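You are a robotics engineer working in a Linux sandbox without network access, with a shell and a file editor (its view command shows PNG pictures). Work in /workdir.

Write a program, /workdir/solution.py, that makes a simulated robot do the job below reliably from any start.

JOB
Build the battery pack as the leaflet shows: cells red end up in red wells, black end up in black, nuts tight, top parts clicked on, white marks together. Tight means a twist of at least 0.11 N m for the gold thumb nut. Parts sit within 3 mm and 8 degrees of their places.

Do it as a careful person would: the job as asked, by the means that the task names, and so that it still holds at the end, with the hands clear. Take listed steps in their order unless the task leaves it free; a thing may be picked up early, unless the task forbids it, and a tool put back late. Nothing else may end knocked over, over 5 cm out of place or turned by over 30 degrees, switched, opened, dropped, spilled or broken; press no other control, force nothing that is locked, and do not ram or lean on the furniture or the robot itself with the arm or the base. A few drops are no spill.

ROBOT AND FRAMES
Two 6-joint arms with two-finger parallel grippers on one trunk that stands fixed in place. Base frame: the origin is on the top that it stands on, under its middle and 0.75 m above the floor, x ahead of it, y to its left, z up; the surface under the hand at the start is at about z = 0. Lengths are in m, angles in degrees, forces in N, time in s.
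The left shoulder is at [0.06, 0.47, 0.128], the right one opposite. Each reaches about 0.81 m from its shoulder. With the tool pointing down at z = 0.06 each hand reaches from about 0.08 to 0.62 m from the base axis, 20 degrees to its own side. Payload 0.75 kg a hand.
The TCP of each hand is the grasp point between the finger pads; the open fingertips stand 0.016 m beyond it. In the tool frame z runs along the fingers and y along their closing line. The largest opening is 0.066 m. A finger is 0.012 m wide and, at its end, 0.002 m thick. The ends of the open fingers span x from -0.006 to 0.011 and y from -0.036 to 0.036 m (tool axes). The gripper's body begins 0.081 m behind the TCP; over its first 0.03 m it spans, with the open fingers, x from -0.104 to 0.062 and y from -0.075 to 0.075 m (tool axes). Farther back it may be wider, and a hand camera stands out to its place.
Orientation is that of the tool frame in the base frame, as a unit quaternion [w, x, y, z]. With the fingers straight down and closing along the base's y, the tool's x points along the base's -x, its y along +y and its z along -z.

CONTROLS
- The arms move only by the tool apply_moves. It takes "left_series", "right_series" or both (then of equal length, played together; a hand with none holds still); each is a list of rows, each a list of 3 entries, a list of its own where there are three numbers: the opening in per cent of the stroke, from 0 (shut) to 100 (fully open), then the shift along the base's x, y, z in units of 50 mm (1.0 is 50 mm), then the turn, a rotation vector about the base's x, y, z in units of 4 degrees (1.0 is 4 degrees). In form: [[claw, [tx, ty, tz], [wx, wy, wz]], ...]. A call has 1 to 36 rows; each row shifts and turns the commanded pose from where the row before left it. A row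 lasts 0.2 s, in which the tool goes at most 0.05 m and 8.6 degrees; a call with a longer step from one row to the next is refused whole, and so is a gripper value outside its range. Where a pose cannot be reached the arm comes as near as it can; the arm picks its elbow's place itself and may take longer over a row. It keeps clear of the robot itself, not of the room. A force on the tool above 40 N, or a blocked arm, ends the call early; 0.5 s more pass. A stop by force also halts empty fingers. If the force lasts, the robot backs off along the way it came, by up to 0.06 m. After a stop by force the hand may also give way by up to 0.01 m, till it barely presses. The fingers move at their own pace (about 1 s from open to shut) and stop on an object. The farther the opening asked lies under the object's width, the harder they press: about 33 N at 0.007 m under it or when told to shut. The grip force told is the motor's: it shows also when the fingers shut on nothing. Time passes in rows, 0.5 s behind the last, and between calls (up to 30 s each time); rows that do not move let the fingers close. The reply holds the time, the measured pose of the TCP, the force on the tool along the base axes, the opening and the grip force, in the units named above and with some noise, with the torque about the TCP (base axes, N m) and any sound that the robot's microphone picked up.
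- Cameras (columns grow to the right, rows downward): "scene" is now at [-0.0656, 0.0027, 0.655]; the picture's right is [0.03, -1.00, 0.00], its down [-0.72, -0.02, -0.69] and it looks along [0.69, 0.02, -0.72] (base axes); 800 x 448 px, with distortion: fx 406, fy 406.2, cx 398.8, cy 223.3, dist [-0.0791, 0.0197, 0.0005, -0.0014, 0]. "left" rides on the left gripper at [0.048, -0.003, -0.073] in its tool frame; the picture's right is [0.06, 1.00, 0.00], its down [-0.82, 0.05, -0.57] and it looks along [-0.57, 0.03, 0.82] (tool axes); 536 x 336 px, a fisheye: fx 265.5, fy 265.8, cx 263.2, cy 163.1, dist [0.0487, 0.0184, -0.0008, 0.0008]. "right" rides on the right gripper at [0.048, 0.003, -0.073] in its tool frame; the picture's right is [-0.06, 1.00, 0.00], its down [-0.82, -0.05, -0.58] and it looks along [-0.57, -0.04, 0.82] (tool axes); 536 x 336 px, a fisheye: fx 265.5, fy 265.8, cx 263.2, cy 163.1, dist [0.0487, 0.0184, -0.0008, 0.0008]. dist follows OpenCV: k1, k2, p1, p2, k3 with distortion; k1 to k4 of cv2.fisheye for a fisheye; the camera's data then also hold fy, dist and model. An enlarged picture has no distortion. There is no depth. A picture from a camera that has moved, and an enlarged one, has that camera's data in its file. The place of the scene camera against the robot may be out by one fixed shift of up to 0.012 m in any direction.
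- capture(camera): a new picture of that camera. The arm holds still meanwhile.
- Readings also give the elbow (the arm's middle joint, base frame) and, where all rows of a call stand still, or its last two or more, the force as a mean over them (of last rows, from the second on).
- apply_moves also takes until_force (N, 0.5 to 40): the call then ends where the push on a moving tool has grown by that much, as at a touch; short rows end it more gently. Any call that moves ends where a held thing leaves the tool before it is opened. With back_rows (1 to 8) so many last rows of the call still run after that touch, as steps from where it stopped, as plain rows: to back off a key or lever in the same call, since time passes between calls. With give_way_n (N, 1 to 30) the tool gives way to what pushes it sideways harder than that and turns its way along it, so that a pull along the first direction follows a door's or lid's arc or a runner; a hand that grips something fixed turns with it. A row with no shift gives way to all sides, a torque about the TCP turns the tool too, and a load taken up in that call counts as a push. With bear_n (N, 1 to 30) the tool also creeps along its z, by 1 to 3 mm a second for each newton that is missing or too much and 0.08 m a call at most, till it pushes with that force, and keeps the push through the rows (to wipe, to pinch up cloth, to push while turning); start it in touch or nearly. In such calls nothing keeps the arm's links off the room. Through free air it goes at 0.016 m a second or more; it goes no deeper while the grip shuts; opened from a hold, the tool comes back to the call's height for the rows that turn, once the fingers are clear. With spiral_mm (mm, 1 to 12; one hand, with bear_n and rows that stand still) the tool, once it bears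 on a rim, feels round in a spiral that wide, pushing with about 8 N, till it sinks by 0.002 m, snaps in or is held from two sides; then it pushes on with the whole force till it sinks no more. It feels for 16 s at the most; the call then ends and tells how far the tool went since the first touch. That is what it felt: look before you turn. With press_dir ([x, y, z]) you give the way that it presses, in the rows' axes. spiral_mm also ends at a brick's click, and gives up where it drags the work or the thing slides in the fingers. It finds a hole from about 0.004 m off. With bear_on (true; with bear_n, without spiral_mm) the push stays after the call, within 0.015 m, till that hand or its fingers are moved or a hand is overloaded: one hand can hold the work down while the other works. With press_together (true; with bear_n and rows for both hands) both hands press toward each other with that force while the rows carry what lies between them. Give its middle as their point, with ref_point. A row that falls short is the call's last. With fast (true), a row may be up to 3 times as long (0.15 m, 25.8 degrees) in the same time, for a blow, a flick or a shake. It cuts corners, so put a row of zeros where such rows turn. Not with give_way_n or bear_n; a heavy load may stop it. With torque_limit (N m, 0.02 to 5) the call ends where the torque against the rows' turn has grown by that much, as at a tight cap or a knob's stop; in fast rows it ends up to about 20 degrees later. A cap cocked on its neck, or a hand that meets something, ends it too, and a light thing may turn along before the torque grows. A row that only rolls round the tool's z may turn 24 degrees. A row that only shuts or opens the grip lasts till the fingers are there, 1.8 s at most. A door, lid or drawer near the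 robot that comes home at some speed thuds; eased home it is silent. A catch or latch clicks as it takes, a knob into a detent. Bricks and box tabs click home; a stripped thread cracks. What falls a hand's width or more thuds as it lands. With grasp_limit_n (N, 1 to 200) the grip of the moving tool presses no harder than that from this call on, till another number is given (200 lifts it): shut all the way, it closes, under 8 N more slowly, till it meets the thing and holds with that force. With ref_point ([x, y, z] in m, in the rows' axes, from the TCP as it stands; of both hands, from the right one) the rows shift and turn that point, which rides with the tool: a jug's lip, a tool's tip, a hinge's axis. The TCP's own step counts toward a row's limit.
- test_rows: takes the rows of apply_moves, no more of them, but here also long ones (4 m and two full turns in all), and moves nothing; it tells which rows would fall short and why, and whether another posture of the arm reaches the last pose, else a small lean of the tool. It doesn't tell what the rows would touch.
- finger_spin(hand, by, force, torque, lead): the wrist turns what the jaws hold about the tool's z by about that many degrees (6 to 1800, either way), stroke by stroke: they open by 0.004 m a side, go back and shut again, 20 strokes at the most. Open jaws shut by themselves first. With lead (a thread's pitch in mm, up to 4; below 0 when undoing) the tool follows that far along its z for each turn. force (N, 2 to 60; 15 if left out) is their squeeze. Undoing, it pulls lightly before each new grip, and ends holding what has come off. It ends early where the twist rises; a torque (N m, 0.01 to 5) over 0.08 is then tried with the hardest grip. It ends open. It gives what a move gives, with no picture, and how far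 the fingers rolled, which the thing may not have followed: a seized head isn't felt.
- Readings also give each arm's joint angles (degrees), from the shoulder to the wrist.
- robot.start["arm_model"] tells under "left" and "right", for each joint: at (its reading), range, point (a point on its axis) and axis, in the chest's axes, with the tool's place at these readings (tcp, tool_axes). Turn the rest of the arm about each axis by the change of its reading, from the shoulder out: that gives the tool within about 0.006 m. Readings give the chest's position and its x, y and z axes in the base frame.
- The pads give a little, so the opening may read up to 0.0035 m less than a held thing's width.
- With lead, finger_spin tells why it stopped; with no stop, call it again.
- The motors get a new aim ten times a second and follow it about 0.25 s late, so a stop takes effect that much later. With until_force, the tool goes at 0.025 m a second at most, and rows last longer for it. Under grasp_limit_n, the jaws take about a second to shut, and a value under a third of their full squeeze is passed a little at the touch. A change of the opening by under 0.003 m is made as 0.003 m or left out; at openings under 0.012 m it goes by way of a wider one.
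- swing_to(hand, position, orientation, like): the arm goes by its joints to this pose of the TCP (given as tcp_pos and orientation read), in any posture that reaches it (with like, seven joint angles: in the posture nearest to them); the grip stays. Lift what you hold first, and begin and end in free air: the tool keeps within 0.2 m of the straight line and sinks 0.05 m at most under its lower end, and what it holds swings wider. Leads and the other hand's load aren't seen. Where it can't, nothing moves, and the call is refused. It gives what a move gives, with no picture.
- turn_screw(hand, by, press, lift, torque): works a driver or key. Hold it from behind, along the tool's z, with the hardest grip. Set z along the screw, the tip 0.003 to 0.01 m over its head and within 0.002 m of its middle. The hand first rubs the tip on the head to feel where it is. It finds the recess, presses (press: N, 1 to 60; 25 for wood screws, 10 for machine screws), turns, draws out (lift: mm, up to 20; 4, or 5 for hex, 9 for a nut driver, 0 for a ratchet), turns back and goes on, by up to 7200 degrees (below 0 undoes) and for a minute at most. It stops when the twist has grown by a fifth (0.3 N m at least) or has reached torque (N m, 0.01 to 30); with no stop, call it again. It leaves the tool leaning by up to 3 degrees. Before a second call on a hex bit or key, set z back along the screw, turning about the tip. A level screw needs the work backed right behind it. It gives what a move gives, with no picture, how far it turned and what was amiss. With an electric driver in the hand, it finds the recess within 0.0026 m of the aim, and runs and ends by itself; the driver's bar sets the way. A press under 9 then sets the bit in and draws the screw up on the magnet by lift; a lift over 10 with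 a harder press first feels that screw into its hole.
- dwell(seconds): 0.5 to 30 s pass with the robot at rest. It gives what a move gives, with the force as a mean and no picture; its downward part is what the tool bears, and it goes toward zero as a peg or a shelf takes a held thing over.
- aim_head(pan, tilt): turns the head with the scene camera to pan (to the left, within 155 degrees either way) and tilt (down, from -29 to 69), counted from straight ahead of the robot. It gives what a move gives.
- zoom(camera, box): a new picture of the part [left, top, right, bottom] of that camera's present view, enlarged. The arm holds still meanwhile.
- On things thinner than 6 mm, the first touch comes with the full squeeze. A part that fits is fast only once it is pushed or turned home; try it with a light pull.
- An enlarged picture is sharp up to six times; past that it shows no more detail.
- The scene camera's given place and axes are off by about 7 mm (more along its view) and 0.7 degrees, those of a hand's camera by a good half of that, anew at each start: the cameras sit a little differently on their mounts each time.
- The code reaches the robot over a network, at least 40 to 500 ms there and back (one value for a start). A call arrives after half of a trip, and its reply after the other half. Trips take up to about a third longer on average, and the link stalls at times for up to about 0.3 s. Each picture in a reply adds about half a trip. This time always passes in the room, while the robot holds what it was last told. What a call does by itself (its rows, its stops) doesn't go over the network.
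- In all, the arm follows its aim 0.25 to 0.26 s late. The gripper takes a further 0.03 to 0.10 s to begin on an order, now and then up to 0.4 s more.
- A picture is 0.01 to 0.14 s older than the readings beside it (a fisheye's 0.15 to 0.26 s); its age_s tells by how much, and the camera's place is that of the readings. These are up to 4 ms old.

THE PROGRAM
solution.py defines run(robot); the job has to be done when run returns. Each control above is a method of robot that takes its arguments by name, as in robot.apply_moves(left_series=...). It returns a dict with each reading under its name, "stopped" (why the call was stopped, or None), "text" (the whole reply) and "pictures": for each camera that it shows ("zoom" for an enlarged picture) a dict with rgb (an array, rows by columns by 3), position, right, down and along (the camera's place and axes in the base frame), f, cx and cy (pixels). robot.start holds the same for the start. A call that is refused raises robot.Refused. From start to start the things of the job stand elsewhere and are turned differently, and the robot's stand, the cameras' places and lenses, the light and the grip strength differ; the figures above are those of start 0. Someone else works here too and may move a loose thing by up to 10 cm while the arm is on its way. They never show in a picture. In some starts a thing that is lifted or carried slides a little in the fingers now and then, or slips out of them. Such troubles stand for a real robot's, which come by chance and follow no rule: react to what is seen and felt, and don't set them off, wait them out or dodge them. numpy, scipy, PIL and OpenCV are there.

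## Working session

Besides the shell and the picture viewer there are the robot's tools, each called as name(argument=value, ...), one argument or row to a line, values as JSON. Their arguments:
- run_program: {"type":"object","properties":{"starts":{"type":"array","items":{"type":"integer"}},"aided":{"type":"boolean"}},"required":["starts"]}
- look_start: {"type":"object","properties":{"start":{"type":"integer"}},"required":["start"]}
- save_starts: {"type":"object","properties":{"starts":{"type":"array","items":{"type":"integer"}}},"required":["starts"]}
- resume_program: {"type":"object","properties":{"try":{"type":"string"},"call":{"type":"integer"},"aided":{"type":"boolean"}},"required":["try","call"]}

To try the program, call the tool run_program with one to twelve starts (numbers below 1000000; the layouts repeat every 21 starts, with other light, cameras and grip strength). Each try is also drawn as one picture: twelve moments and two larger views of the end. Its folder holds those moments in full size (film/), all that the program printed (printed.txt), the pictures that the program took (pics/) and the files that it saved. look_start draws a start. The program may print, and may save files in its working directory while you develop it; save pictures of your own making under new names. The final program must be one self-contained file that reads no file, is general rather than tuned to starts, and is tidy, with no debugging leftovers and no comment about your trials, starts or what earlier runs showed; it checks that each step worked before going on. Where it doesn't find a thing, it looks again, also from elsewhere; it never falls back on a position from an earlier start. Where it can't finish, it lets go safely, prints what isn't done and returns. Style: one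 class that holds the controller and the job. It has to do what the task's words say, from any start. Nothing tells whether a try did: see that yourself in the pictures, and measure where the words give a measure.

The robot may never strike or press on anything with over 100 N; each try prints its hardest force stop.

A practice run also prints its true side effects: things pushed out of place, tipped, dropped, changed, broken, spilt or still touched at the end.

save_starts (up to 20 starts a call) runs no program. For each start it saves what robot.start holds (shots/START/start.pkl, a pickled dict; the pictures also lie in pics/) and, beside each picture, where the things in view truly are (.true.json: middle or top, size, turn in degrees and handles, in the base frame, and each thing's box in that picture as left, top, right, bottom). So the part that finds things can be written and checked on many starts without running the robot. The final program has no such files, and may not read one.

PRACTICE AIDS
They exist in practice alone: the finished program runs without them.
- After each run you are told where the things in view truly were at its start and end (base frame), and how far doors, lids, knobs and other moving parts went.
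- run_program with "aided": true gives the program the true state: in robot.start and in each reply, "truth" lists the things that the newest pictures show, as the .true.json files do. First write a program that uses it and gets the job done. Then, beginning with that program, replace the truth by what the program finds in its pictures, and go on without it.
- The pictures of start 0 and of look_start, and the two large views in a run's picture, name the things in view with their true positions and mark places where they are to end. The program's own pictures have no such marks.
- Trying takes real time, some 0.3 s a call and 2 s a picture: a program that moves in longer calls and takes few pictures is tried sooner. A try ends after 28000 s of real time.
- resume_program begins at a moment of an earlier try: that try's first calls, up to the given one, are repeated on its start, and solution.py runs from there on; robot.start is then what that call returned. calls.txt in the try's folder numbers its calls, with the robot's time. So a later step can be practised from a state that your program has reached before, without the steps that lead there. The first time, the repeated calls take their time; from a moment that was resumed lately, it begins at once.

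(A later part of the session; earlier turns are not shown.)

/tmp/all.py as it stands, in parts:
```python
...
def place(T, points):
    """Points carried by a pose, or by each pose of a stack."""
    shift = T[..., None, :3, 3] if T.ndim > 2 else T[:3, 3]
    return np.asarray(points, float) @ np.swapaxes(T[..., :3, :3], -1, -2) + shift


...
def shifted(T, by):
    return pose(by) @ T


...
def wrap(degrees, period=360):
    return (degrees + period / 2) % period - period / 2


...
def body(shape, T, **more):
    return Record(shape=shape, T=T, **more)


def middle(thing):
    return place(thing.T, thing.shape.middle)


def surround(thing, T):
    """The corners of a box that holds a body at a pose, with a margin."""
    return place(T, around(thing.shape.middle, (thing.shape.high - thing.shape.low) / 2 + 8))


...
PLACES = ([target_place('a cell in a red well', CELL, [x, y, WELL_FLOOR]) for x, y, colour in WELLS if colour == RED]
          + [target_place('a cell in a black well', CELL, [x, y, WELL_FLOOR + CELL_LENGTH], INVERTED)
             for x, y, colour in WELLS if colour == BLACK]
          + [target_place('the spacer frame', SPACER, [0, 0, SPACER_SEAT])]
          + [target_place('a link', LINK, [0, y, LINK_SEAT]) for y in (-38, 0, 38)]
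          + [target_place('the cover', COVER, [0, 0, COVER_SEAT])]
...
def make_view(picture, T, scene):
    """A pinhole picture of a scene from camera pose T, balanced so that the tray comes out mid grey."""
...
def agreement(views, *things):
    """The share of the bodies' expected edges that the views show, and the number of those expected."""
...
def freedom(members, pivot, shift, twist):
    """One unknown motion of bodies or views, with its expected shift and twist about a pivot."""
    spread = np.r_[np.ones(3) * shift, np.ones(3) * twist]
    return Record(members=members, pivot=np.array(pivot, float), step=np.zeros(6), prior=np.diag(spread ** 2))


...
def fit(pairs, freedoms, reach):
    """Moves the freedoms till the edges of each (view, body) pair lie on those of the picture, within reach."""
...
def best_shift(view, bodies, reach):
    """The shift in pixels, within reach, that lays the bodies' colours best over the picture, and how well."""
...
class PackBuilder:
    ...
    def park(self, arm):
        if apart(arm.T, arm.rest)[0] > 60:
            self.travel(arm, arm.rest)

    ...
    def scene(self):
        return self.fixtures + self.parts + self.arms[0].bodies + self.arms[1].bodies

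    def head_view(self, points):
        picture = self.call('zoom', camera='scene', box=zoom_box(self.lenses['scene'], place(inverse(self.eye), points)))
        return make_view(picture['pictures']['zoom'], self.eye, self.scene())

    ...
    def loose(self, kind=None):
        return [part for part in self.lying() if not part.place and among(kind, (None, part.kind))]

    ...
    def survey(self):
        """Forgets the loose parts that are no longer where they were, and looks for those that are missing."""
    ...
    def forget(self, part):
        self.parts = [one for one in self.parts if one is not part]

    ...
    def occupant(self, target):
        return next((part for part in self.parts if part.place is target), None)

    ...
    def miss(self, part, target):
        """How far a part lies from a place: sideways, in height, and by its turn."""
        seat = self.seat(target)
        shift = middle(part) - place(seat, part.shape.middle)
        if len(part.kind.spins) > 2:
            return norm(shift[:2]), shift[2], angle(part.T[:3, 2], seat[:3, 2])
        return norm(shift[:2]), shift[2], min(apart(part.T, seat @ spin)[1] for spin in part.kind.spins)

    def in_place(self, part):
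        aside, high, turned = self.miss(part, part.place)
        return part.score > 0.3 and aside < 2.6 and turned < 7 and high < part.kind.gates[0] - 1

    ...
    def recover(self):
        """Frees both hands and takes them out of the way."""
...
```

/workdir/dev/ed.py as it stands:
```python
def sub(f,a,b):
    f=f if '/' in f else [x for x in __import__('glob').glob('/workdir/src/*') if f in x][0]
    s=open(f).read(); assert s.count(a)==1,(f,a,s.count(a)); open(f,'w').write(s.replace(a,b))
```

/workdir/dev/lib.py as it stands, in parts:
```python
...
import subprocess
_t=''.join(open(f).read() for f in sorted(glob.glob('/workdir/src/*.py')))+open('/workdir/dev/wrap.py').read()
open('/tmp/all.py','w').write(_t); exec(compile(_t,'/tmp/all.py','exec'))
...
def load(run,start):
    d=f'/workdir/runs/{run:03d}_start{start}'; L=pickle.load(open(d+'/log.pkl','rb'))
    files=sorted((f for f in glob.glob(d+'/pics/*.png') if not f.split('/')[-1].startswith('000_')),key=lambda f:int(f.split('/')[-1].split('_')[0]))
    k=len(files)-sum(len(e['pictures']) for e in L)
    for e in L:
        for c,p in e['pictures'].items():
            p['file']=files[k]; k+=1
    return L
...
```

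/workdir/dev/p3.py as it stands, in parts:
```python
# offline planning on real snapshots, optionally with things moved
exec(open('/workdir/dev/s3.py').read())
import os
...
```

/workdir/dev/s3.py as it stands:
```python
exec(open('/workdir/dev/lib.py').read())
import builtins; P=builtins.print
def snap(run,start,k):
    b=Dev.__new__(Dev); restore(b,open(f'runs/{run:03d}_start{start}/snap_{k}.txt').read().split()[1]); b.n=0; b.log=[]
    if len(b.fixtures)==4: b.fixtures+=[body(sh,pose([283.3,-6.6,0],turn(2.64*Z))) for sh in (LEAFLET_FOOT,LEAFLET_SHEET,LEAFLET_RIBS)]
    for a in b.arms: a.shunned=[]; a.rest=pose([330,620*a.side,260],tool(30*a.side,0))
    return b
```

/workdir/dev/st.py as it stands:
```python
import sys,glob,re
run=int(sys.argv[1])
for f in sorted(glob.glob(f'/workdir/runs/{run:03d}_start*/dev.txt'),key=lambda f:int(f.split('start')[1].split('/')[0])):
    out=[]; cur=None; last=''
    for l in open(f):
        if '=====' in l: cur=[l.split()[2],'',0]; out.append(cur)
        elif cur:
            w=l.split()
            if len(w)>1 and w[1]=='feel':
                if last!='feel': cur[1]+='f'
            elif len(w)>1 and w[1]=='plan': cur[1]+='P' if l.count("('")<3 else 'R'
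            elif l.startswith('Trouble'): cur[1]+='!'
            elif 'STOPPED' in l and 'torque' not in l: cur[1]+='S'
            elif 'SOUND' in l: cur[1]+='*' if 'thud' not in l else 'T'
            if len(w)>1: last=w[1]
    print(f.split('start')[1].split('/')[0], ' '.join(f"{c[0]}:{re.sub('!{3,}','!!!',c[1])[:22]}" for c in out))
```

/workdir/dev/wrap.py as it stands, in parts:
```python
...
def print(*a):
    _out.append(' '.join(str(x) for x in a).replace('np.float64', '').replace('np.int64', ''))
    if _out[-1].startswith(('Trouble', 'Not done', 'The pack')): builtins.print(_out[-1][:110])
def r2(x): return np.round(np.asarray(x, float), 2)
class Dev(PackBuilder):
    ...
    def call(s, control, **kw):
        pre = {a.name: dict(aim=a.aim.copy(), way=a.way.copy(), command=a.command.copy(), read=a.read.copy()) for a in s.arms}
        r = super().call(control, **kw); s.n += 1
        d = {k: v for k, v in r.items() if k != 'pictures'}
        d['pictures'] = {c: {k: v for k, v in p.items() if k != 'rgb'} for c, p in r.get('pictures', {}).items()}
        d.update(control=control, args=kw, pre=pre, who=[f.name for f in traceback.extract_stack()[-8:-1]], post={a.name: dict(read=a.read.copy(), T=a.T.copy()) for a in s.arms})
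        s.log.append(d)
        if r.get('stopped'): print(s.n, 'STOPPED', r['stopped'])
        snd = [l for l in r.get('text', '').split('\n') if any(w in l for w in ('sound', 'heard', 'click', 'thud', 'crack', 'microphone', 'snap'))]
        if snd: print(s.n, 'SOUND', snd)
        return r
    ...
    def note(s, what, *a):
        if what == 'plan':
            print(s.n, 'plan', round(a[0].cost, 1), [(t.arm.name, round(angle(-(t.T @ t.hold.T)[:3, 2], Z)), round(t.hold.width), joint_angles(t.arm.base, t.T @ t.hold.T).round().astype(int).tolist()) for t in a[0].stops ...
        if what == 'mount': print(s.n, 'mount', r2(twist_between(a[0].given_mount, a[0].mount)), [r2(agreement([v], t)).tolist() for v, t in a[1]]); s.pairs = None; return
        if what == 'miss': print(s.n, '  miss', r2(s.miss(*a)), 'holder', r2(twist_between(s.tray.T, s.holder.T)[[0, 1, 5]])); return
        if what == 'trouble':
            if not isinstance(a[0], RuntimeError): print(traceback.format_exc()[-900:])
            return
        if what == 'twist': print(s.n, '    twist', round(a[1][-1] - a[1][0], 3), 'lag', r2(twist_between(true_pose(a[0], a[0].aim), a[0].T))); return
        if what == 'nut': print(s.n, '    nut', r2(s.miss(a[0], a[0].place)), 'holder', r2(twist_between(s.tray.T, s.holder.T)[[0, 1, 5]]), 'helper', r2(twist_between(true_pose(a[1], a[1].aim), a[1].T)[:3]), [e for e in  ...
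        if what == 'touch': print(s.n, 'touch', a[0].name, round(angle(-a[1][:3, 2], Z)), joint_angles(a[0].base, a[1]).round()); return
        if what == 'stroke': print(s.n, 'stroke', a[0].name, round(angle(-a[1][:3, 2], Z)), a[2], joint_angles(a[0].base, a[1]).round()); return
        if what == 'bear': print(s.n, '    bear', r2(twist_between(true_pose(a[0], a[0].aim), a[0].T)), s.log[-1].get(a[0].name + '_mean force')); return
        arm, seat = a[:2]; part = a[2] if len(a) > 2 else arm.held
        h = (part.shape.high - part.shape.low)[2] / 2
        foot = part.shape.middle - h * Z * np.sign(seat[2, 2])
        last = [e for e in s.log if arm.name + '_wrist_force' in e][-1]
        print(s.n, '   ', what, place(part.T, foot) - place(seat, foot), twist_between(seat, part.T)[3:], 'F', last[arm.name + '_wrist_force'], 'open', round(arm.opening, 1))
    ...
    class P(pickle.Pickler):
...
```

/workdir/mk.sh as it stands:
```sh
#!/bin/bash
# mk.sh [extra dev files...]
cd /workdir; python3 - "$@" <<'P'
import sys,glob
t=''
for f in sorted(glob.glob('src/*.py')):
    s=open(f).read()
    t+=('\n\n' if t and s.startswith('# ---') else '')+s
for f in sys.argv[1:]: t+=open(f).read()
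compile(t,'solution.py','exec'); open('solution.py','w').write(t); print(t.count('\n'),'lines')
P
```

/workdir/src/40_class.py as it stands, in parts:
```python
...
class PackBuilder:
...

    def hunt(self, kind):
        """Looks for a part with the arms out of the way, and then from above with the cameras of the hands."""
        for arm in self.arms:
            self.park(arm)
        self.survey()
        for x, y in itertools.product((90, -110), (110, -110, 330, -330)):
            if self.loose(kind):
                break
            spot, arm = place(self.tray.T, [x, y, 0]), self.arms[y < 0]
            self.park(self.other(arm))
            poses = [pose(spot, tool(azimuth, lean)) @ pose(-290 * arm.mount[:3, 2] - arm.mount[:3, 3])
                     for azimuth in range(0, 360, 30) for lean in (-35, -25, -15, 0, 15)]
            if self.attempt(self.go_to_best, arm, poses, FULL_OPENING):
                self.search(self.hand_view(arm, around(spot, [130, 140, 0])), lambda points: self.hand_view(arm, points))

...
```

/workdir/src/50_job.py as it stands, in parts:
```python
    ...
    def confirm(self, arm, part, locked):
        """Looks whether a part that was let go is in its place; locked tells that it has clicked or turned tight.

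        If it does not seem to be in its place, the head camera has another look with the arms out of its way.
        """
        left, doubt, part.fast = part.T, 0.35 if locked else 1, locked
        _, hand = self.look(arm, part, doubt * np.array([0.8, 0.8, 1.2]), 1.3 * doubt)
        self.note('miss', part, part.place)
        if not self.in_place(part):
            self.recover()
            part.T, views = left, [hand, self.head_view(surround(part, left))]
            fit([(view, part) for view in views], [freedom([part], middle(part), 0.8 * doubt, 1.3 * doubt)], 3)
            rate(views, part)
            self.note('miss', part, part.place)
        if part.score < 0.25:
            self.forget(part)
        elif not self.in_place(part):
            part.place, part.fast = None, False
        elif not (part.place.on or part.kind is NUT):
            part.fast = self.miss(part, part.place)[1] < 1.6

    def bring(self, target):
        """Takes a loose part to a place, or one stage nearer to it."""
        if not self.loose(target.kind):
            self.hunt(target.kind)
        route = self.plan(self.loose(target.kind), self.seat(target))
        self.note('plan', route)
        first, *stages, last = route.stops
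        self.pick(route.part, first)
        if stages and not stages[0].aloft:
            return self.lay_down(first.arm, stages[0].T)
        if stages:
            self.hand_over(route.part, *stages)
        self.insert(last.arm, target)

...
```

```bash
cd /workdir && export OMP_NUM_THREADS=1 OPENBLAS_NUM_THREADS=1 && python3 - <<'P'
import sys; sys.path.append('/workdir/dev')
from ed import sub
sub('50_job', '''        self.note('miss', part, part.place)
        if not self.in_place(part):
            self.recover()
''', '''        self.note('miss', part, part.place)
        if locked and part.score > 0.15:
            return
        if not self.in_place(part):
            self.recover()
''')
sub('40_class', '''    def hunt(self, kind):
        """Looks for a part with the arms out of the way, and then from above with the cameras of the hands."""
        for arm in self.arms:
            self.park(arm)
        self.survey()
        for x, y in itertools.product((90, -110), (110, -110, 330, -330)):
            if self.loose(kind):
                break
''', '''    def search_place(self, target):
        """Adds a part that was lost sight of if it shows in or just over a place."""
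        kind, seat = target.kind, self.seat(target)
        guesses = [body(kind.shape, shifted(seat, share * kind.gates[0] * Z), kind=kind, place=target, fast=False)
                   for share in (0, 0.5, 1)]
        view = self.head_view(surround(guesses[1], guesses[1].T))
        for part in guesses:
            view.scene = self.scene() + [part]
            fit([(view, part)], [freedom([part], middle(part), 1.5, 3)], 4)
            part.score = agreement([view], part)[0] * min(1, best_shift(view, [part], 2)[1] + 0.3)
        part = max(guesses, key=lambda guess: guess.score)
        self.note('guess', guesses)
        if part.score > 0.42:
            part.place = target if self.in_place(part) else None
            self.parts.append(part)

    def hunt(self, target):
        """Looks for the part for a place with the arms out of the way, and then from above with the hands' cameras."""
        for arm in self.arms:
            self.park(arm)
        self.survey()
        if not self.loose(target.kind):
            self.search_place(target)
        for x, y in itertools.product((90, -110), (110, -110, 330, -330)):
            if self.loose(target.kind) or self.occupant(target):
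                break
''')
sub('50_job', '''            self.hunt(target.kind)
''', '''            return self.hunt(target)
''')
sub('/workdir/dev/wrap.py', "        if what == 'trouble':", "        if what == 'guess': print(s.n, '  guess', [(round(p.score, 2), r2(s.miss(p, p.place)).tolist()) for p in a[0]]); return\n        if what == 'trouble':")
P
cat > dev/g1.py <<'P'
# search_place on recorded survey tiles: score where the place is filled (next snapshot) and where it is empty
exec(open('/workdir/dev/s3.py').read())
run=25
for start in map(int,sys.argv[1:]):
    L=load(run,start); out=[]
    def view_after(b,n):
        for e in L[n:n+40]:
            if e['control']=='zoom' and 'tiles' in e['who']:
                p=e['pictures']['zoom']; return make_view({**p,'rgb':cv2.imread(p['file'])[...,::-1].copy()},b.eye,b.scene())
    for k in range(16):
        res=[]
        for kk in (k,k+1):
            f=f'runs/{run:03d}_start{start}/snap_{kk}.txt'
            if not glob.glob(f): continue
            b=snap(run,start,kk); n=int(open(f).read().split()[0]); tg=PLACES[k]
            if p:=b.occupant(tg): b.forget(p)
            for a in b.arms: pass
            v=view_after(b,n)
            if v is None: continue
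            b.head_view=lambda pts:v; g=[]; b.note=lambda w,x:g.extend(x)
            b.search_place(tg); res.append(round(max(p.score for p in g),2))
        out.append(f'{k}:{res}')
    P(start,' '.join(out).replace('np.float64',''))
P
timeout 500 python3 dev/g1.py 23 25 27 & timeout 500 python3 dev/g1.py 31 34 33; wait
```

```text
31 0:[(0.0), (0.75)] 1:[(0.01), (0.57)] 2:[(0.01), (0.79)] 3:[(0.01), (0.13)] 4:[(0.01), (0.78)] 5:[(0.03), (0.71)] 6:[(0.04), (0.42)] 7:[(0.0), (0.56)] 8:[(0.01), (0.5)] 9:[(0.0), (0.63)] 10:[(0.0), (0.85)] 11:[(0.05), (0.63)] 12:[(0.06), (0.8)] 13:[(0.0), (0.82)] 14:[(0.12), 0.0] 15:[0.0]
34 0:[(0.01), (0.56)] 1:[(0.01), (0.83)] 2:[(0.04), (0.87)] 3:[(0.03), 0.0] 4:[(0.02), (0.62)] 5:[(0.03), (0.57)] 6:[(0.04), (0.43)] 7:[(0.03), (0.74)] 8:[(0.0), (0.73)] 9:[(0.0), (0.75)] 10:[(0.0), (0.83)] 11:[(0.14), (0.44)] 12:[(0.1), (0.78)] 13:[(0.0), (0.82)] 14:[(0.1)] 15:[]
33 0:[(0.01), (0.61)] 1:[(0.0), (0.8)] 2:[(0.03), (0.71)] 3:[(0.03), (0.69)] 4:[(0.02), (0.72)] 5:[(0.02), (0.76)] 6:[(0.05), (0.37)] 7:[(0.04), (0.76)] 8:[(0.0), (0.7)] 9:[(0.0), (0.65)] 10:[(0.0), (0.85)] 11:[(0.11), 0.0] 12:[(0.1)] 13:[] 14:[] 15:[]
23 0:[(0.01), (0.7)] 1:[(0.01), (0.67)] 2:[(0.02), (0.72)] 3:[(0.0), (0.57)] 4:[(0.01), (0.61)] 5:[(0.01), (0.65)] 6:[(0.03), (0.45)] 7:[(0.0), (0.72)] 8:[(0.0), (0.68)] 9:[(0.0), (0.61)] 10:[(0.0), (0.87)] 11:[(0.07), (0.51)] 12:[(0.07), (0.55)] 13:[(0.01), (0.76)] 14:[(0.14), (0.71)] 15:[(0.05)]
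25 0:[(0.0), (0.79)] 1:[(0.02), (0.72)] 2:[(0.01), (0.75)] 3:[(0.02), (0.73)] 4:[(0.03), (0.64)] 5:[(0.02), (0.67)] 6:[(0.04), (0.38)] 7:[(0.0), (0.58)] 8:[(0.0), 0.0] 9:[(0.03), (0.66)] 10:[(0.0), (0.8)] 11:[(0.11), (0.64)] 12:[(0.08), (0.62)] 13:[(0.01), (0.77)] 14:[(0.12), 0.0] 15:[0.0]
27 0:[(0.0), (0.76)] 1:[(0.0), (0.67)] 2:[(0.03), (0.82)] 3:[(0.02), (0.57)] 4:[(0.02), (0.6)] 5:[(0.0), (0.62)] 6:[(0.06), (0.43)] 7:[(0.03), (0.75)] 8:[(0.01), (0.66)] 9:[(0.0), (0.72)] 10:[(0.0), (0.84)] 11:[(0.13), (0.58)] 12:[(0.06), (0.73)] 13:[(0.0), (0.67)] 14:[(0.12)] 15:[]
```

```bash
cd /workdir && python3 - <<'P'
import sys; sys.path.append('/workdir/dev')
from ed import sub
sub('40_class', "if part.score > 0.42:", "if part.score > 0.32:")
sub('/workdir/mk.sh', "for f in sys.argv[1:]: t+=", "if len(sys.argv)<2: t=''.join(l for l in t.splitlines(True) if not l.strip().startswith('self.note('))\nfor f in sys.argv[1:]: t+=")
P
./mk.sh && grep -c "note" solution.py; python3 -m pyflakes solution.py 2>/dev/null | head; ./mk.sh dev/wrap.py
```

```text
2041 lines
0
2160 lines
```

run_program(
  starts=[30,36,37,38,39,40,42,43,47,49,53,56],
)

```text
start 30: the program ran to its end; ended at 2405 s after 1480 calls; force stops 0; side effects: none; picture: runs/029_start30/film.png
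truly, at the start (base frame, m): pack cell middle [0.575, -0.14, 0.038], turned 90.0 degrees; pack cell middle [0.575, -0.195, 0.038], turned 90.0 degrees; pack cell middle [0.564, -0.327, 0.038], turned 12.0 degrees; pack cell middle [0.387, 0.059, 0.038], turned -54.0 degrees; pack cell middle [0.515, -0.195, 0.038], turned 90.0 degrees; pack cell middle [0.521, -0.29, 0.038], turned -177.0 degrees; cell spacer frame middle [0.415, -0.22, 0.022], turned 90.0 degrees; cell link middle [0.433, 0.195, 0.016], turned -119.0 degrees; cell link middle [0.416, 0.261, 0.016], turned -71.0 degrees; cell link middle [0.512, 0.426, 0.016], turned 82.0 degrees; pack cover middle [0.432, 0.43, 0.019], turned -94.0 degrees; gold thumb nut middle [0.639, -0.41, 0.007], turned 20.0 degrees; gold thumb nut middle [0.58, 0.469, 0.007], turned -166.0 degrees; balance module middle [0.561, 0.199, 0.011], turned -84.0 degrees; green plug-in fuse middle [0.585, 0.43, 0.011], turned 32.0 degrees; yellow dust cap middle [0.592, 0.342, 0.013], turned 6.0 degrees
truly, at the end (base frame, m): pack cell middle [0.478, -0.004, 0.05], turned 152.0 degrees; pack cell middle [0.511, -0.005, 0.05], turned 136.0 degrees; pack cell middle [0.478, 0.034, 0.05], turned 22.0 degrees; pack cell middle [0.511, 0.033, 0.05], turned -25.0 degrees; pack cell middle [0.478, 0.071, 0.05], turned 100.0 degrees; pack cell middle [0.51, 0.071, 0.05], turned -60.0 degrees; cell spacer frame middle [0.494, 0.034, 0.066], turned 90.0 degrees; cell link middle [0.495, -0.005, 0.087], turned -90.0 degrees; cell link middle [0.494, 0.033, 0.087], turned -90.0 degrees; cell link middle [0.494, 0.071, 0.087], turned 90.0 degrees; pack cover middle [0.494, 0.033, 0.106], turned 90.0 degrees; gold thumb nut middle [0.494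, -0.045, 0.111], turned 57.0 degrees; gold thumb nut middle [0.494, 0.111, 0.111], turned 177.0 degrees; balance module middle [0.495, 0.006, 0.11], turned 89.0 degrees; green plug-in fuse middle [0.483, 0.049, 0.119], turned 91.0 degrees; yellow dust cap middle [0.506, 0.073, 0.112], turned -39.0 degrees
Trouble: the left hand cannot set the cell down as it holds it.
Trouble: no clear way for the left arm.
Trouble: no clear way for the left arm.
Trouble: no clear way for the left arm.
Trouble: no clear way for the left arm.
Trouble: no clear way for the left arm.
Trouble: no clear way for the left arm.
Trouble: no clear way for the left arm.
Trouble: no clear way for the left arm.
Trouble: no clear way for the left arm.
The pack is built.

start 36: the program ran to its end; ended at 1952 s after 1377 calls; force stops 1, the hardest at 40 N; side effects: none; picture: runs/029_start36/film.png
truly, at the start (base frame, m): pack cell middle [0.546, -0.075, 0.038], turned -3.0 degrees; pack cell middle [0.525, -0.195, 0.038], turned 90.0 degrees; pack cell middle [0.551, -0.286, 0.038], turned 145.0 degrees; pack cell middle [0.465, -0.14, 0.038], turned 90.0 degrees; pack cell middle [0.465, -0.195, 0.038], turned 90.0 degrees; pack cell middle [0.456, -0.319, 0.038], turned 131.0 degrees; cell spacer frame middle [0.365, -0.22, 0.022], turned 90.0 degrees; cell link middle [0.341, 0.138, 0.016], turned -40.0 degrees; cell link middle [0.493, 0.255, 0.016], turned -65.0 degrees; cell link middle [0.579, 0.321, 0.015], turned -64.0 degrees; pack cover middle [0.36, 0.28, 0.025], turned 90.0 degrees; gold thumb nut middle [0.543, -0.33, 0.012], turned 170.0 degrees; gold thumb nut middle [0.407, 0.44, 0.012], turned 68.0 degrees; balance module middle [0.593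, -0.033, 0.006], turned 86.0 degrees; green plug-in fuse middle [0.556, 0.377, 0.01], turned -23.0 degrees; yellow dust cap middle [0.446, 0.394, 0.013], turned 41.0 degrees
truly, at the end (base frame, m): pack cell middle [0.463, 0.032, 0.05], turned -19.0 degrees; pack cell middle [0.429, -0.006, 0.05], turned 89.0 degrees; pack cell middle [0.43, 0.032, 0.05], turned -100.0 degrees; pack cell middle [0.43, 0.07, 0.05], turned 105.0 degrees; pack cell middle [0.463, 0.07, 0.05], turned 74.0 degrees; cell spacer frame middle [0.446, 0.032, 0.066], turned 89.0 degrees; cell link middle [0.447, 0.071, 0.087], turned 89.0 degrees; cell link middle [0.445, -0.006, 0.087], turned -91.0 degrees; cell link middle [0.447, 0.032, 0.087], turned -90.0 degrees; pack cover middle [0.447, 0.031, 0.106], turned 89.0 degrees; gold thumb nut middle [0.446, -0.046, 0.111], turned -102.0 degrees; gold thumb nut middle [0.447, 0.11, 0.111], turned 10.0 degrees; balance module middle [0.447, 0.004, 0.111], turned 90.0 degrees; green plug-in fuse middle [0.435, 0.047, 0.119], turned 90.0 degrees; yellow dust cap middle [0.46, 0.071, 0.112], turned -50.0 degrees
Trouble: the nut is no longer where it was.
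Trouble: the fingers missed the module.
Trouble: the fingers missed the module.
Trouble: the right arm was stopped (a pose was out of reach).
The pack is built.

start 37: the program ran to its end; ended at 1766 s after 1171 calls; force stops 0; side effects: none; picture: runs/029_start37/film.png
truly, at the start (base frame, m): pack cell middle [0.552, -0.019, 0.038], turned -130.0 degrees; pack cell middle [0.525, -0.195, 0.038], turned 90.0 degrees; pack cell middle [0.525, -0.25, 0.038], turned 90.0 degrees; pack cell middle [0.364, -0.018, 0.038], turned -99.0 degrees; pack cell middle [0.377, -0.102, 0.038], turned 156.0 degrees; pack cell middle [0.426, -0.338, 0.038], turned 73.0 degrees; cell spacer frame middle [0.365, -0.22, 0.022], turned 90.0 degrees; cell link middle [0.515, 0.19, 0.016], turned 90.0 degrees; cell link middle [0.532, 0.265, 0.016], turned 76.0 degrees; cell link middle [0.333, 0.285, 0.016], turned 77.0 degrees; pack cover middle [0.506, 0.436, 0.017], turned -121.0 degrees; gold thumb nut middle [0.533, -0.339, 0.012], turned -64.0 degrees; gold thumb nut middle [0.438, 0.339, 0.012], turned -46.0 degrees; balance module middle [0.44, 0.2, 0.011], turned 90.0 degrees; green plug-in fuse middle [0.53, 0.318, 0.01], turned -10.0 degrees; yellow dust cap middle [0.368, 0.401, 0.013], turned 46.0 degrees
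truly, at the end (base frame, m): pack cell middle [0.417, 0.029, 0.05], turned 103.0 degrees; pack cell middle [0.417, -0.009, 0.05], turned 92.0 degrees; pack cell middle [0.45, 0.029, 0.05], turned -22.0 degrees; pack cell middle [0.417, 0.067, 0.05], turned 142.0 degrees; cell spacer frame middle [0.434, 0.029, 0.066], turned 90.0 degrees; cell link middle [0.434, -0.009, 0.087], turned 91.0 degrees; cell link middle [0.433, 0.066, 0.087], turned 91.0 degrees; cell link middle [0.434, 0.029, 0.087], turned -88.0 degrees; pack cover middle [0.433, 0.03, 0.106], turned 90.0 degrees; gold thumb nut middle [0.434, -0.049, 0.111], turned -71.0 degrees; gold thumb nut middle [0.433, 0.107, 0.111], turned -128.0 degrees; balance module middle [0.433, 0.003, 0.11], turned 90.0 degrees; green plug-in fuse middle [0.421, 0.046, 0.119], turned 90.0 degrees; yellow dust cap middle [0.444, 0.07, 0.112], turned -43.0 degrees
The pack is built.

start 38: the program ran to its end; ended at 1837 s after 1156 calls; force stops 0; side effects: none; picture: runs/029_start38/film.png
truly, at the start (base frame, m): pack cell middle [0.508, -0.098, 0.038], turned 168.0 degrees; pack cell middle [0.525, -0.195, 0.038], turned 90.0 degrees; pack cell middle [0.525, -0.25, 0.038], turned 90.0 degrees; pack cell middle [0.349, 0.072, 0.038], turned -167.0 degrees; pack cell middle [0.465, -0.195, 0.038], turned 90.0 degrees; pack cell middle [0.435, -0.317, 0.038], turned 146.0 degrees; cell spacer frame middle [0.365, -0.22, 0.022], turned 90.0 degrees; cell link middle [0.58, 0.175, 0.015], turned 84.0 degrees; cell link middle [0.58, 0.263, 0.015], turned -94.0 degrees; cell link middle [0.545, 0.4, 0.016], turned -100.0 degrees; pack cover middle [0.335, 0.343, 0.024], turned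 -17.0 degrees; gold thumb nut middle [0.528, -0.317, 0.012], turned 138.0 degrees; gold thumb nut middle [0.382, 0.409, 0.012], turned -148.0 degrees; balance module middle [0.44, 0.2, 0.011], turned 90.0 degrees; green plug-in fuse middle [0.534, 0.472, 0.005], turned -11.0 degrees; yellow dust cap middle [0.486, 0.403, 0.013], turned -154.0 degrees
truly, at the end (base frame, m): pack cell middle [0.427, 0.03, 0.05], turned -138.0 degrees; pack cell middle [0.427, -0.008, 0.05], turned 74.0 degrees; pack cell middle [0.46, 0.029, 0.05], turned -138.0 degrees; pack cell middle [0.428, 0.068, 0.05], turned 101.0 degrees; pack cell middle [0.46, -0.008, 0.05], turned -102.0 degrees; cell spacer frame middle [0.444, 0.03, 0.066], turned 89.0 degrees; cell link middle [0.444, 0.067, 0.087], turned 89.0 degrees; cell link middle [0.444, -0.008, 0.087], turned -91.0 degrees; cell link middle [0.444, 0.029, 0.087], turned -91.0 degrees; pack cover middle [0.443, 0.028, 0.106], turned 89.0 degrees; gold thumb nut middle [0.443, -0.049, 0.111], turned 174.0 degrees; gold thumb nut middle [0.444, 0.107, 0.111], turned 168.0 degrees; balance module middle [0.443, 0.001, 0.11], turned 89.0 degrees; green plug-in fuse middle [0.432, 0.045, 0.119], turned -90.0 degrees; yellow dust cap middle [0.455, 0.068, 0.112], turned 129.0 degrees
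The pack is built.

start 39: the program ran to its end; ended at 2178 s after 1345 calls; force stops 0; side effects: none; picture: runs/029_start39/film.png
truly, at the start (base frame, m): pack cell middle [0.525, -0.14, 0.038], turned 90.0 degrees; pack cell middle [0.525, -0.195, 0.038], turned 90.0 degrees; pack cell middle [0.551, -0.291, 0.038], turned -38.0 degrees; pack cell middle [0.425, -0.148, 0.038], turned -128.0 degrees; pack cell middle [0.42, -0.224, 0.038], turned 8.0 degrees; pack cell middle [0.446, -0.314, 0.038], turned -89.0 degrees; cell spacer frame middle [0.365, -0.22, 0.022], turned 90.0 degrees; cell link middle [0.546, 0.059, 0.016], turned -23.0 degrees; cell link middle [0.345, 0.174, 0.016], turned 44.0 degrees; cell link middle [0.558, 0.449, 0.015], turned -171.0 degrees; pack cover middle [0.412, 0.433, 0.016], turned -167.0 degrees; gold thumb nut middle [0.552, -0.335, 0.012], turned -68.0 degrees; gold thumb nut middle [0.333, 0.292, 0.012], turned 84.0 degrees; balance module middle [0.425, 0.193, 0.011], turned -124.0 degrees; green plug-in fuse middle [0.414, 0.278, 0.01], turned -161.0 degrees; yellow dust cap middle [0.472, 0.356, 0.013], turned 4.0 degrees
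truly, at the end (base frame, m): pack cell middle [0.424, 0.069, 0.05], turned 102.0 degrees; pack cell middle [0.422, 0.032, 0.05], turned 80.0 degrees; pack cell middle [0.42, -0.006, 0.05], turned -82.0 degrees; pack cell middle [0.457, 0.068, 0.05], turned 169.0 degrees; pack cell middle [0.453, -0.008, 0.05], turned 131.0 degrees; cell spacer frame middle [0.438, 0.031, 0.066], turned 87.0 degrees; cell link middle [0.44, 0.069, 0.087], turned 88.0 degrees; cell link middle [0.436, -0.007, 0.087], turned 88.0 degrees; cell link middle [0.438, 0.031, 0.087], turned 87.0 degrees; pack cover middle [0.438, 0.031, 0.106], turned 87.0 degrees; gold thumb nut middle [0.442, 0.109, 0.111], turned -99.0 degrees; gold thumb nut middle [0.434, -0.047, 0.111], turned -169.0 degrees; balance module middle [0.436, 0.004, 0.11], turned 87.0 degrees; green plug-in fuse middle [0.427, 0.047, 0.119], turned 85.0 degrees; yellow dust cap middle [0.452, 0.07, 0.112], turned -75.0 degrees
The pack is built.

start 40: the program ran to its end; ended at 3378 s after 2219 calls; force stops 14, the hardest at 40 N; side effects: none; picture: runs/029_start40/film.png
truly, at the start (base frame, m): pack cell middle [0.597, -0.063, 0.038], turned -85.0 degrees; pack cell middle [0.575, -0.195, 0.038], turned 90.0 degrees; pack cell middle [0.552, -0.327, 0.038], turned -118.0 degrees; pack cell middle [0.405, 0.095, 0.038], turned 128.0 degrees; pack cell middle [0.515, -0.195, 0.038], turned 90.0 degrees; pack cell middle [0.515, -0.25, 0.038], turned 90.0 degrees; cell spacer frame middle [0.415, -0.22, 0.022], turned 90.0 degrees; cell link middle [0.393, 0.05, 0.016], turned -97.0 degrees; cell link middle [0.529, 0.272, 0.016], turned 51.0 degrees; cell link middle [0.56,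 0.334, 0.016], turned -94.0 degrees; pack cover middle [0.522, 0.455, 0.017], turned 149.0 degrees; gold thumb nut middle [0.612, 0.282, 0.012], turned 169.0 degrees; balance module middle [0.428, 0.257, 0.011], turned -40.0 degrees; green plug-in fuse middle [0.368, 0.307, 0.011], turned 77.0 degrees; yellow dust cap middle [0.44, 0.303, 0.013], turned -7.0 degrees; battery pack leaflet middle [0.2, 0.129, 0.133], turned 93.0 degrees
truly, at the end (base frame, m): pack cell middle [0.435, 0.06, 0.05], turned 23.0 degrees; pack cell middle [0.432, 0.022, 0.05], turned 70.0 degrees; pack cell middle [0.468, 0.058, 0.05], turned 164.0 degrees; pack cell middle [0.438, 0.098, 0.05], turned 98.0 degrees; cell spacer frame middle [0.451, 0.059, 0.066], turned 85.0 degrees; cell link middle [0.449, 0.021, 0.087], turned -94.0 degrees; cell link middle [0.455, 0.097, 0.087], turned 86.0 degrees; cell link middle [0.451, 0.059, 0.087], turned -94.0 degrees; pack cover middle [0.451, 0.059, 0.106], turned 86.0 degrees; gold thumb nut middle [0.445, -0.019, 0.111], turned 21.0 degrees; gold thumb nut middle [0.457, 0.137, 0.111], turned 73.0 degrees; balance module middle [0.449, 0.033, 0.11], turned 86.0 degrees; green plug-in fuse middle [0.439, 0.076, 0.119], turned 84.0 degrees; yellow dust cap middle [0.465, 0.098, 0.112], turned 5.0 degrees
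Trouble: the left arm was stopped (stopped in row 8 (left hand): the held thing left the tool; the commanded p
Trouble: the nut is no longer where it was.
Trouble: the module does not go into its place.
Trouble: the module does not go into its place.
The pack is built.

start 42: the program ran to its end; ended at 2306 s after 1173 calls; force stops 0; side effects: none; picture: runs/029_start42/film.png
truly, at the start (base frame, m): pack cell middle [0.525, -0.14, 0.038], turned 90.0 degrees; pack cell middle [0.525, -0.195, 0.038], turned 90.0 degrees; pack cell middle [0.476, -0.297, 0.038], turned 104.0 degrees; pack cell middle [0.386, -0.091, 0.038], turned 46.0 degrees; pack cell middle [0.428, -0.188, 0.038], turned 61.0 degrees; pack cell middle [0.422, -0.304, 0.038], turned 133.0 degrees; cell spacer frame middle [0.365, -0.22, 0.022], turned 90.0 degrees; cell link middle [0.466, 0.213, 0.016], turned -84.0 degrees; cell link middle [0.58, 0.068, 0.015], turned -112.0 degrees; cell link middle [0.471, 0.395, 0.016], turned 162.0 degrees; pack cover middle [0.36, 0.28, 0.025], turned 90.0 degrees; gold thumb nut middle [0.495, -0.339, 0.012], turned -142.0 degrees; gold thumb nut middle [0.363, 0.41, 0.012], turned 16.0 degrees; balance module middle [0.363, 0.063, 0.011], turned 92.0 degrees; green plug-in fuse middle [0.522, 0.32, 0.01], turned 157.0 degrees; yellow dust cap middle [0.519, 0.414, 0.013], turned 89.0 degrees
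truly, at the end (base frame, m): pack cell middle [0.452, 0.028, 0.05], turned 74.0 degrees; pack cell middle [0.418, -0.01, 0.05], turned 90.0 degrees; pack cell middle [0.451, 0.066, 0.05], turned 59.0 degrees; pack cell middle [0.418, 0.066, 0.05], turned 45.0 degrees; pack cell middle [0.419, 0.028, 0.05], turned 30.0 degrees; pack cell middle [0.451, -0.01, 0.05], turned -73.0 degrees; cell spacer frame middle [0.435, 0.028, 0.066], turned 90.0 degrees; cell link middle [0.435, -0.01, 0.087], turned -90.0 degrees; cell link middle [0.435, 0.065, 0.087], turned -90.0 degrees; cell link middle [0.435, 0.028, 0.087], turned -90.0 degrees; pack cover middle [0.435, 0.027, 0.106], turned 90.0 degrees; gold thumb nut middle [0.435, -0.05, 0.111], turned -98.0 degrees; gold thumb nut middle [0.435, 0.106, 0.111], turned -17.0 degrees; balance module middle [0.435, 0.0, 0.111], turned 90.0 degrees; green plug-in fuse middle [0.423, 0.043, 0.119], turned 91.0 degrees; yellow dust cap middle [0.448, 0.067, 0.112], turned -2.0 degrees
Trouble: the fingers missed the link.
Trouble: the nut is no longer where it was.
The pack is built.

start 43: the program ran to its end; ended at 2175 s after 1416 calls; force stops 0; side effects: none; picture: runs/029_start43/film.png
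truly, at the start (base frame, m): pack cell middle [0.625, -0.14, 0.038], turned 90.0 degrees; pack cell middle [0.625, -0.195, 0.038], turned 90.0 degrees; pack cell middle [0.622, -0.354, 0.038], turned 45.0 degrees; pack cell middle [0.48, -0.1, 0.038], turned -65.0 degrees; pack cell middle [0.565, -0.195, 0.038], turned 90.0 degrees; pack cell middle [0.552, -0.33, 0.038], turned -171.0 degrees; cell spacer frame middle [0.465, -0.22, 0.022], turned 90.0 degrees; cell link middle [0.648, 0.163, 0.016], turned 125.0 degrees; cell link middle [0.593, 0.252, 0.016], turned 163.0 degrees; cell link middle [0.597, 0.339, 0.016], turned -26.0 degrees; pack cover middle [0.547, 0.455, 0.017], turned -7.0 degrees; gold thumb nut middle [0.629, -0.306, 0.012], turned 114.0 degrees; gold thumb nut middle [0.587, 0.401, 0.012], turned -133.0 degrees; balance module middle [0.457, -0.029, 0.011], turned 80.0 degrees; green plug-in fuse middle [0.54, 0.28, 0.021], turned 90.0 degrees; yellow dust cap middle [0.539, 0.37, 0.013], turned -99.0 degrees
truly, at the end (base frame, m): pack cell middle [0.561, 0.068, 0.05], turned -135.0 degrees; pack cell middle [0.528, -0.007, 0.05], turned 76.0 degrees; pack cell middle [0.529, 0.03, 0.05], turned -29.0 degrees; pack cell middle [0.561, 0.03, 0.05], turned -4.0 degrees; pack cell middle [0.529, 0.068, 0.05], turned -149.0 degrees; cell spacer frame middle [0.545, 0.03, 0.066], turned 90.0 degrees; cell link middle [0.545, 0.03, 0.087], turned 91.0 degrees; cell link middle [0.545, -0.007, 0.087], turned -90.0 degrees; cell link middle [0.545, 0.068, 0.087], turned -91.0 degrees; pack cover middle [0.546, 0.031, 0.106], turned 90.0 degrees; gold thumb nut middle [0.544, -0.048, 0.111], turned 96.0 degrees; gold thumb nut middle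 [0.545, 0.108, 0.111], turned 121.0 degrees; balance module middle [0.545, 0.004, 0.11], turned 90.0 degrees; green plug-in fuse middle [0.534, 0.048, 0.119], turned 89.0 degrees; yellow dust cap middle [0.558, 0.071, 0.112], turned -114.0 degrees
The pack is built.

start 47: the program ran to its end; ended at 1871 s after 1200 calls; force stops 0; side effects: none; picture: runs/029_start47/film.png
truly, at the start (base frame, m): pack cell middle [0.525, -0.14, 0.038], turned 90.0 degrees; pack cell middle [0.525, -0.195, 0.038], turned 90.0 degrees; pack cell middle [0.491, -0.36, 0.038], turned -116.0 degrees; pack cell middle [0.341, -0.013, 0.038], turned 16.0 degrees; pack cell middle [0.465, -0.195, 0.038], turned 90.0 degrees; pack cell middle [0.429, -0.313, 0.038], turned -148.0 degrees; cell spacer frame middle [0.365, -0.22, 0.022], turned 90.0 degrees; cell link middle [0.598, 0.35, 0.011], turned -178.0 degrees; cell link middle [0.431, 0.214, 0.016], turned 133.0 degrees; cell link middle [0.412, 0.422, 0.016], turned -54.0 degrees; pack cover middle [0.36, 0.28, 0.025], turned 90.0 degrees; gold thumb nut middle [0.559, -0.342, 0.012], turned 16.0 degrees; gold thumb nut middle [0.53, 0.357, 0.012], turned 169.0 degrees; balance module middle [0.555, 0.103, 0.011], turned 159.0 degrees; green plug-in fuse middle [0.423, 0.341, 0.01], turned 15.0 degrees; yellow dust cap middle [0.494, 0.29, 0.013], turned 167.0 degrees
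truly, at the end (base frame, m): pack cell middle [0.425, 0.073, 0.05], turned 105.0 degrees; pack cell middle [0.426, -0.003, 0.05], turned 60.0 degrees; pack cell middle [0.458, 0.035, 0.05], turned 61.0 degrees; pack cell middle [0.425, 0.035, 0.05], turned -29.0 degrees; cell spacer frame middle [0.442, 0.035, 0.066], turned 91.0 degrees; cell link middle [0.443, -0.003, 0.087], turned 90.0 degrees; cell link middle [0.442, 0.034, 0.087], turned -90.0 degrees; cell link middle [0.442, 0.073, 0.087], turned 91.0 degrees; pack cover middle [0.442, 0.035, 0.106], turned 91.0 degrees; gold thumb nut middle [0.442, -0.043, 0.111], turned 46.0 degrees; gold thumb nut middle [0.441, 0.113, 0.111], turned 133.0 degrees; balance module middle [0.443, 0.008, 0.11], turned 91.0 degrees; green plug-in fuse middle [0.43, 0.05, 0.119], turned 89.0 degrees; yellow dust cap middle [0.454, 0.075, 0.112], turned 93.0 degrees
The pack is built.

start 49: the program ran to its end; ended at 2622 s after 1707 calls; force stops 7, the hardest at 40 N; side effects: none; picture: runs/029_start49/film.png
truly, at the start (base frame, m): pack cell middle [0.625, -0.14, 0.038], turned 90.0 degrees; pack cell middle [0.625, -0.195, 0.038], turned 90.0 degrees; pack cell middle [0.451, 0.029, 0.038], turned -19.0 degrees; pack cell middle [0.565, -0.195, 0.038], turned 90.0 degrees; pack cell middle [0.53, -0.327, 0.038], turned 51.0 degrees; cell spacer frame middle [0.465, -0.22, 0.022], turned 90.0 degrees; cell link middle [0.435, 0.137, 0.016], turned -55.0 degrees; cell link middle [0.564, 0.24, 0.016], turned -102.0 degrees; cell link middle [0.592, 0.325, 0.016], turned 22.0 degrees; pack cover middle [0.417, 0.318, 0.022], turned -80.0 degrees; gold thumb nut middle [0.633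, -0.366, 0.012], turned 167.0 degrees; gold thumb nut middle [0.575, 0.459, 0.009], turned 125.0 degrees; balance module middle [0.656, 0.129, 0.011], turned -95.0 degrees; green plug-in fuse middle [0.663, 0.36, 0.011], turned -68.0 degrees; yellow dust cap middle [0.508, 0.416, 0.013], turned 147.0 degrees; battery pack leaflet middle [0.279, -0.033, 0.133], turned 91.0 degrees
truly, at the end (base frame, m): pack cell middle [0.499, 0.079, 0.05], turned -171.0 degrees; pack cell middle [0.499, 0.041, 0.05], turned -165.0 degrees; pack cell middle [0.532, 0.041, 0.05], turned 26.0 degrees; pack cell middle [0.499, 0.003, 0.05], turned 74.0 degrees; pack cell middle [0.532, 0.003, 0.05], turned 42.0 degrees; cell spacer frame middle [0.516, 0.041, 0.066], turned 90.0 degrees; cell link middle [0.515, 0.079, 0.087], turned -89.0 degrees; cell link middle [0.515, 0.002, 0.087], turned -90.0 degrees; cell link middle [0.516, 0.04, 0.087], turned 90.0 degrees; pack cover middle [0.515, 0.042, 0.106], turned 90.0 degrees; gold thumb nut middle [0.516, -0.037, 0.111], turned 171.0 degrees; gold thumb nut middle [0.515, 0.119, 0.111], turned 8.0 degrees; balance module middle [0.515, 0.015, 0.11], turned 90.0 degrees; green plug-in fuse middle [0.502, 0.057, 0.12], turned 91.0 degrees; yellow dust cap middle [0.527, 0.082, 0.112], turned 118.0 degrees
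Trouble: the fingers missed the link.
Trouble: the module does not go into its place.
The pack is built.

start 53: the program ran to its end; ended at 2975 s after 1630 calls; force stops 0; side effects: none; picture: runs/029_start53/film.png
truly, at the start (base frame, m): pack cell middle [0.652, -0.087, 0.038], turned -45.0 degrees; pack cell middle [0.625, -0.195, 0.038], turned 90.0 degrees; pack cell middle [0.625, -0.25, 0.038], turned 90.0 degrees; pack cell middle [0.451, 0.112, 0.038], turned 171.0 degrees; pack cell middle [0.565, -0.195, 0.038], turned 90.0 degrees; pack cell middle [0.565, -0.25, 0.038], turned 90.0 degrees; cell spacer frame middle [0.465, -0.22, 0.022], turned 90.0 degrees; cell link middle [0.438, 0.05, 0.016], turned 2.0 degrees; cell link middle [0.68, 0.143, 0.015], turned -106.0 degrees; cell link middle [0.612, 0.333, 0.016], turned 117.0 degrees; pack cover middle [0.46, 0.28, 0.025], turned 90.0 degrees; gold thumb nut middle [0.624, -0.329, 0.012], turned 18.0 degrees; gold thumb nut middle [0.547, 0.425, 0.012], turned -85.0 degrees; balance module middle [0.699, 0.408, 0.006], turned -87.0 degrees; green plug-in fuse middle [0.503, 0.395, 0.01], turned 14.0 degrees; yellow dust cap middle [0.547, 0.389, 0.013], turned 73.0 degrees
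truly, at the end (base frame, m): pack cell middle [0.51, -0.005, 0.05], turned 88.0 degrees; pack cell middle [0.504, 0.033, 0.05], turned -155.0 degrees; pack cell middle [0.536, 0.038, 0.05], turned -133.0 degrees; pack cell middle [0.497, 0.07, 0.05], turned 56.0 degrees; cell spacer frame middle [0.52, 0.036, 0.066], turned 100.0 degrees; cell link middle [0.52, 0.036, 0.087], turned -80.0 degrees; cell link middle [0.514, 0.073, 0.087], turned -81.0 degrees; cell link middle [0.526, -0.002, 0.087], turned 100.0 degrees; pack cover middle [0.52, 0.036, 0.106], turned 101.0 degrees; gold thumb nut middle [0.533, -0.041, 0.111], turned 1.0 degrees; gold thumb nut middle [0.507, 0.112, 0.111], turned -155.0 degrees; balance module middle [0.525, 0.009, 0.11], turned 101.0 degrees; green plug-in fuse middle [0.505, 0.05, 0.119], turned 99.0 degrees; yellow dust cap middle [0.524, 0.077, 0.112], turned -27.0 degrees
Trouble: the holder has moved.
Trouble: the fingers missed the link.
Trouble: the fingers missed the link.
Trouble: the cap is no longer where it was.
The pack is built.

start 56: the program ran to its end; ended at 1890 s after 1244 calls; force stops 0; side effects: none; picture: runs/029_start56/film.png
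truly, at the start (base frame, m): pack cell middle [0.484, -0.091, 0.038], turned -162.0 degrees; pack cell middle [0.525, -0.195, 0.038], turned 90.0 degrees; pack cell middle [0.525, -0.25, 0.038], turned 90.0 degrees; pack cell middle [0.346, 0.07, 0.038], turned -160.0 degrees; pack cell middle [0.428, -0.219, 0.038], turned -62.0 degrees; pack cell middle [0.465, -0.25, 0.038], turned 90.0 degrees; cell spacer frame middle [0.365, -0.22, 0.022], turned 90.0 degrees; cell link middle [0.439, 0.178, 0.016], turned 24.0 degrees; cell link middle [0.541, 0.219, 0.016], turned 123.0 degrees; cell link middle [0.453, 0.412, 0.016], turned 26.0 degrees; pack cover middle [0.344, 0.289, 0.025], turned 110.0 degrees; gold thumb nut middle [0.569, -0.357, 0.012], turned 57.0 degrees; gold thumb nut middle [0.542, 0.433, 0.012], turned 7.0 degrees; balance module middle [0.549, -0.029, 0.011], turned -178.0 degrees; green plug-in fuse middle [0.538, 0.296, 0.01], turned -47.0 degrees; yellow dust cap middle [0.538, 0.36, 0.013], turned 68.0 degrees
truly, at the end (base frame, m): pack cell middle [0.425, 0.067, 0.05], turned -146.0 degrees; pack cell middle [0.427, -0.009, 0.05], turned -179.0 degrees; pack cell middle [0.46, -0.008, 0.05], turned -72.0 degrees; pack cell middle [0.459, 0.03, 0.05], turned -100.0 degrees; pack cell middle [0.458, 0.068, 0.05], turned 155.0 degrees; pack cell middle [0.426, 0.029, 0.05], turned -12.0 degrees; cell spacer frame middle [0.442, 0.03, 0.066], turned 92.0 degrees; cell link middle [0.443, 0.03, 0.087], turned 92.0 degrees; cell link middle [0.444, -0.008, 0.087], turned 92.0 degrees; cell link middle [0.441, 0.067, 0.087], turned 91.0 degrees; pack cover middle [0.442, 0.029, 0.106], turned 92.0 degrees; gold thumb nut middle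 [0.445, -0.048, 0.111], turned 89.0 degrees; gold thumb nut middle [0.44, 0.108, 0.111], turned -42.0 degrees; balance module middle [0.443, 0.002, 0.11], turned 92.0 degrees; green plug-in fuse middle [0.43, 0.045, 0.119], turned 93.0 degrees; yellow dust cap middle [0.453, 0.07, 0.112], turned -6.0 degrees
Trouble: the right hand cannot set the module down as it holds it.
Trouble: the module is no longer where it was.
The pack is built.
```

```bash
cd /workdir && python3 dev/st.py 29 | cut -c1-260; ls runs/029_start30 runs/029_start30/film
```

```text
30 0:Pf 1:Pf 2:Pf 3:Rf 4:R!Pf 5:Rf 6:Pff 7:Pf 8:Pf 9:Pf 10:Pf 11:Pf!!! 12:Pf 13:RPf* 14:Pf* 15:Pf*
36 0:Pf 1:Pf 2:Pf 3:Rf 4:Rf 5:Rf 6:Pfffffffff 7:Pf 8:Pf 9:Pf 10:Pf 11:Pf 12:P!Pf 13:R!R!!RPf*S* 14:Pf* 15:Pf*
37 0:Pf 1:Pf 2:Pf 3:Rf 4:Rf 5:Rf 6:Pff 7:Pf 8:Pf 9:Pf 10:Pf 11:Pf 12:Pf 13:Pf* 14:Pf* 15:Pf*
38 0:Pf 1:Pf 2:Pf 3:Rf 4:Rf 5:Rf 6:Pff 7:Pf 8:Pf 9:Pf 10:Pf 11:Pf 12:Pf 13:Pf* 14:Pf* 15:Pf*
39 0:Pf 1:Pf 2:Pf 3:Rf 4:Rf 5:Rf 6:Pff 7:Pf 8:Pf 9:RPf 10:Pf 11:Pf 12:Pf 13:RPf* 14:RPf* 15:Pf*
40 0:PS!Pf 1:Pf 2:Pf 3:Rf 4:Rf 5:Rf 6:Pffffffffff 7:Pf 8:Pf 9:Pf 10:Pf 11:Pf 12:P!Pf 13:PfSfSfSfSfSfSfSfS!PfSf 14:RPf* 15:Pf*
42 0:Pf 1:Pf 2:Pf 3:Rf 4:Rf 5:Rf 6:Pff 7:Pf 8:Pf 9:P!Pf 10:Pf 11:P!Pf 12:Pf 13:Pf** 14:Pf* 15:Pf*
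43 0:Pf 1:RPf 2:Pf 3:Rf 4:Rf 5:Rf 6:Pff 7:RPf 8:Pf 9:Pf 10:RPff 11:Pf 12:Pf 13:Pf* 14:Pf* 15:Pf*
47 0:Pf 1:Pf 2:Pf 3:Rf 4:Rf 5:Rf 6:Pfff 7:Pf 8:Pf 9:Pf 10:Pf 11:Pf 12:Pf 13:RPf* 14:Pf* 15:Pff*
49 0:Pf 1:RPf 2:Pf 3:Rf 4:Rf 5:Rf 6:Pfff 7:Pf 8:P!Pf 9:Pf 10:Pffff 11:Pf 12:Pf 13:RPffSfSfSfSfSfSfS!Pf* 14:Pf* 15:Pf*
53 0:Pf 1:Pf 2:Pf 3:Rf 4:Rf 5:Rf 6:Pfff!Pfff 7:Pf 8:RPf 9:P!P!Pf 10:Pf 11:Pf 12:Pf 13:RPf* 14:Pf* 15:P!Pf*
56 0:Pf 1:Pf 2:Pf 3:Rf 4:Rf 5:Rf 6:Pfff 7:Pf 8:Pf 9:Pf 10:Pf 11:Pf 12:Pf 13:P!P!Pf* 14:Pf* 15:Pf*
runs/029_start30:
calls.txt
dev.txt
film
film.png
log.pkl
pics
printed.txt
snap_0.txt
snap_1.txt
snap_10.txt
snap_11.txt
snap_12.txt
snap_13.txt
snap_14.txt
snap_15.txt
snap_2.txt
snap_3.txt
snap_4.txt
snap_5.txt
snap_6.txt
snap_7.txt
snap_8.txt
snap_9.txt
solution.py
start.pkl

runs/029_start30/film:
00_0s.png
01_45s.png
02_124s.png
03_203s.png
04_331s.png
05_524s.png
06_822s.png
07_1020s.png
08_1281s.png
09_1578s.png
10_2159s.png
11_2405s.png
```

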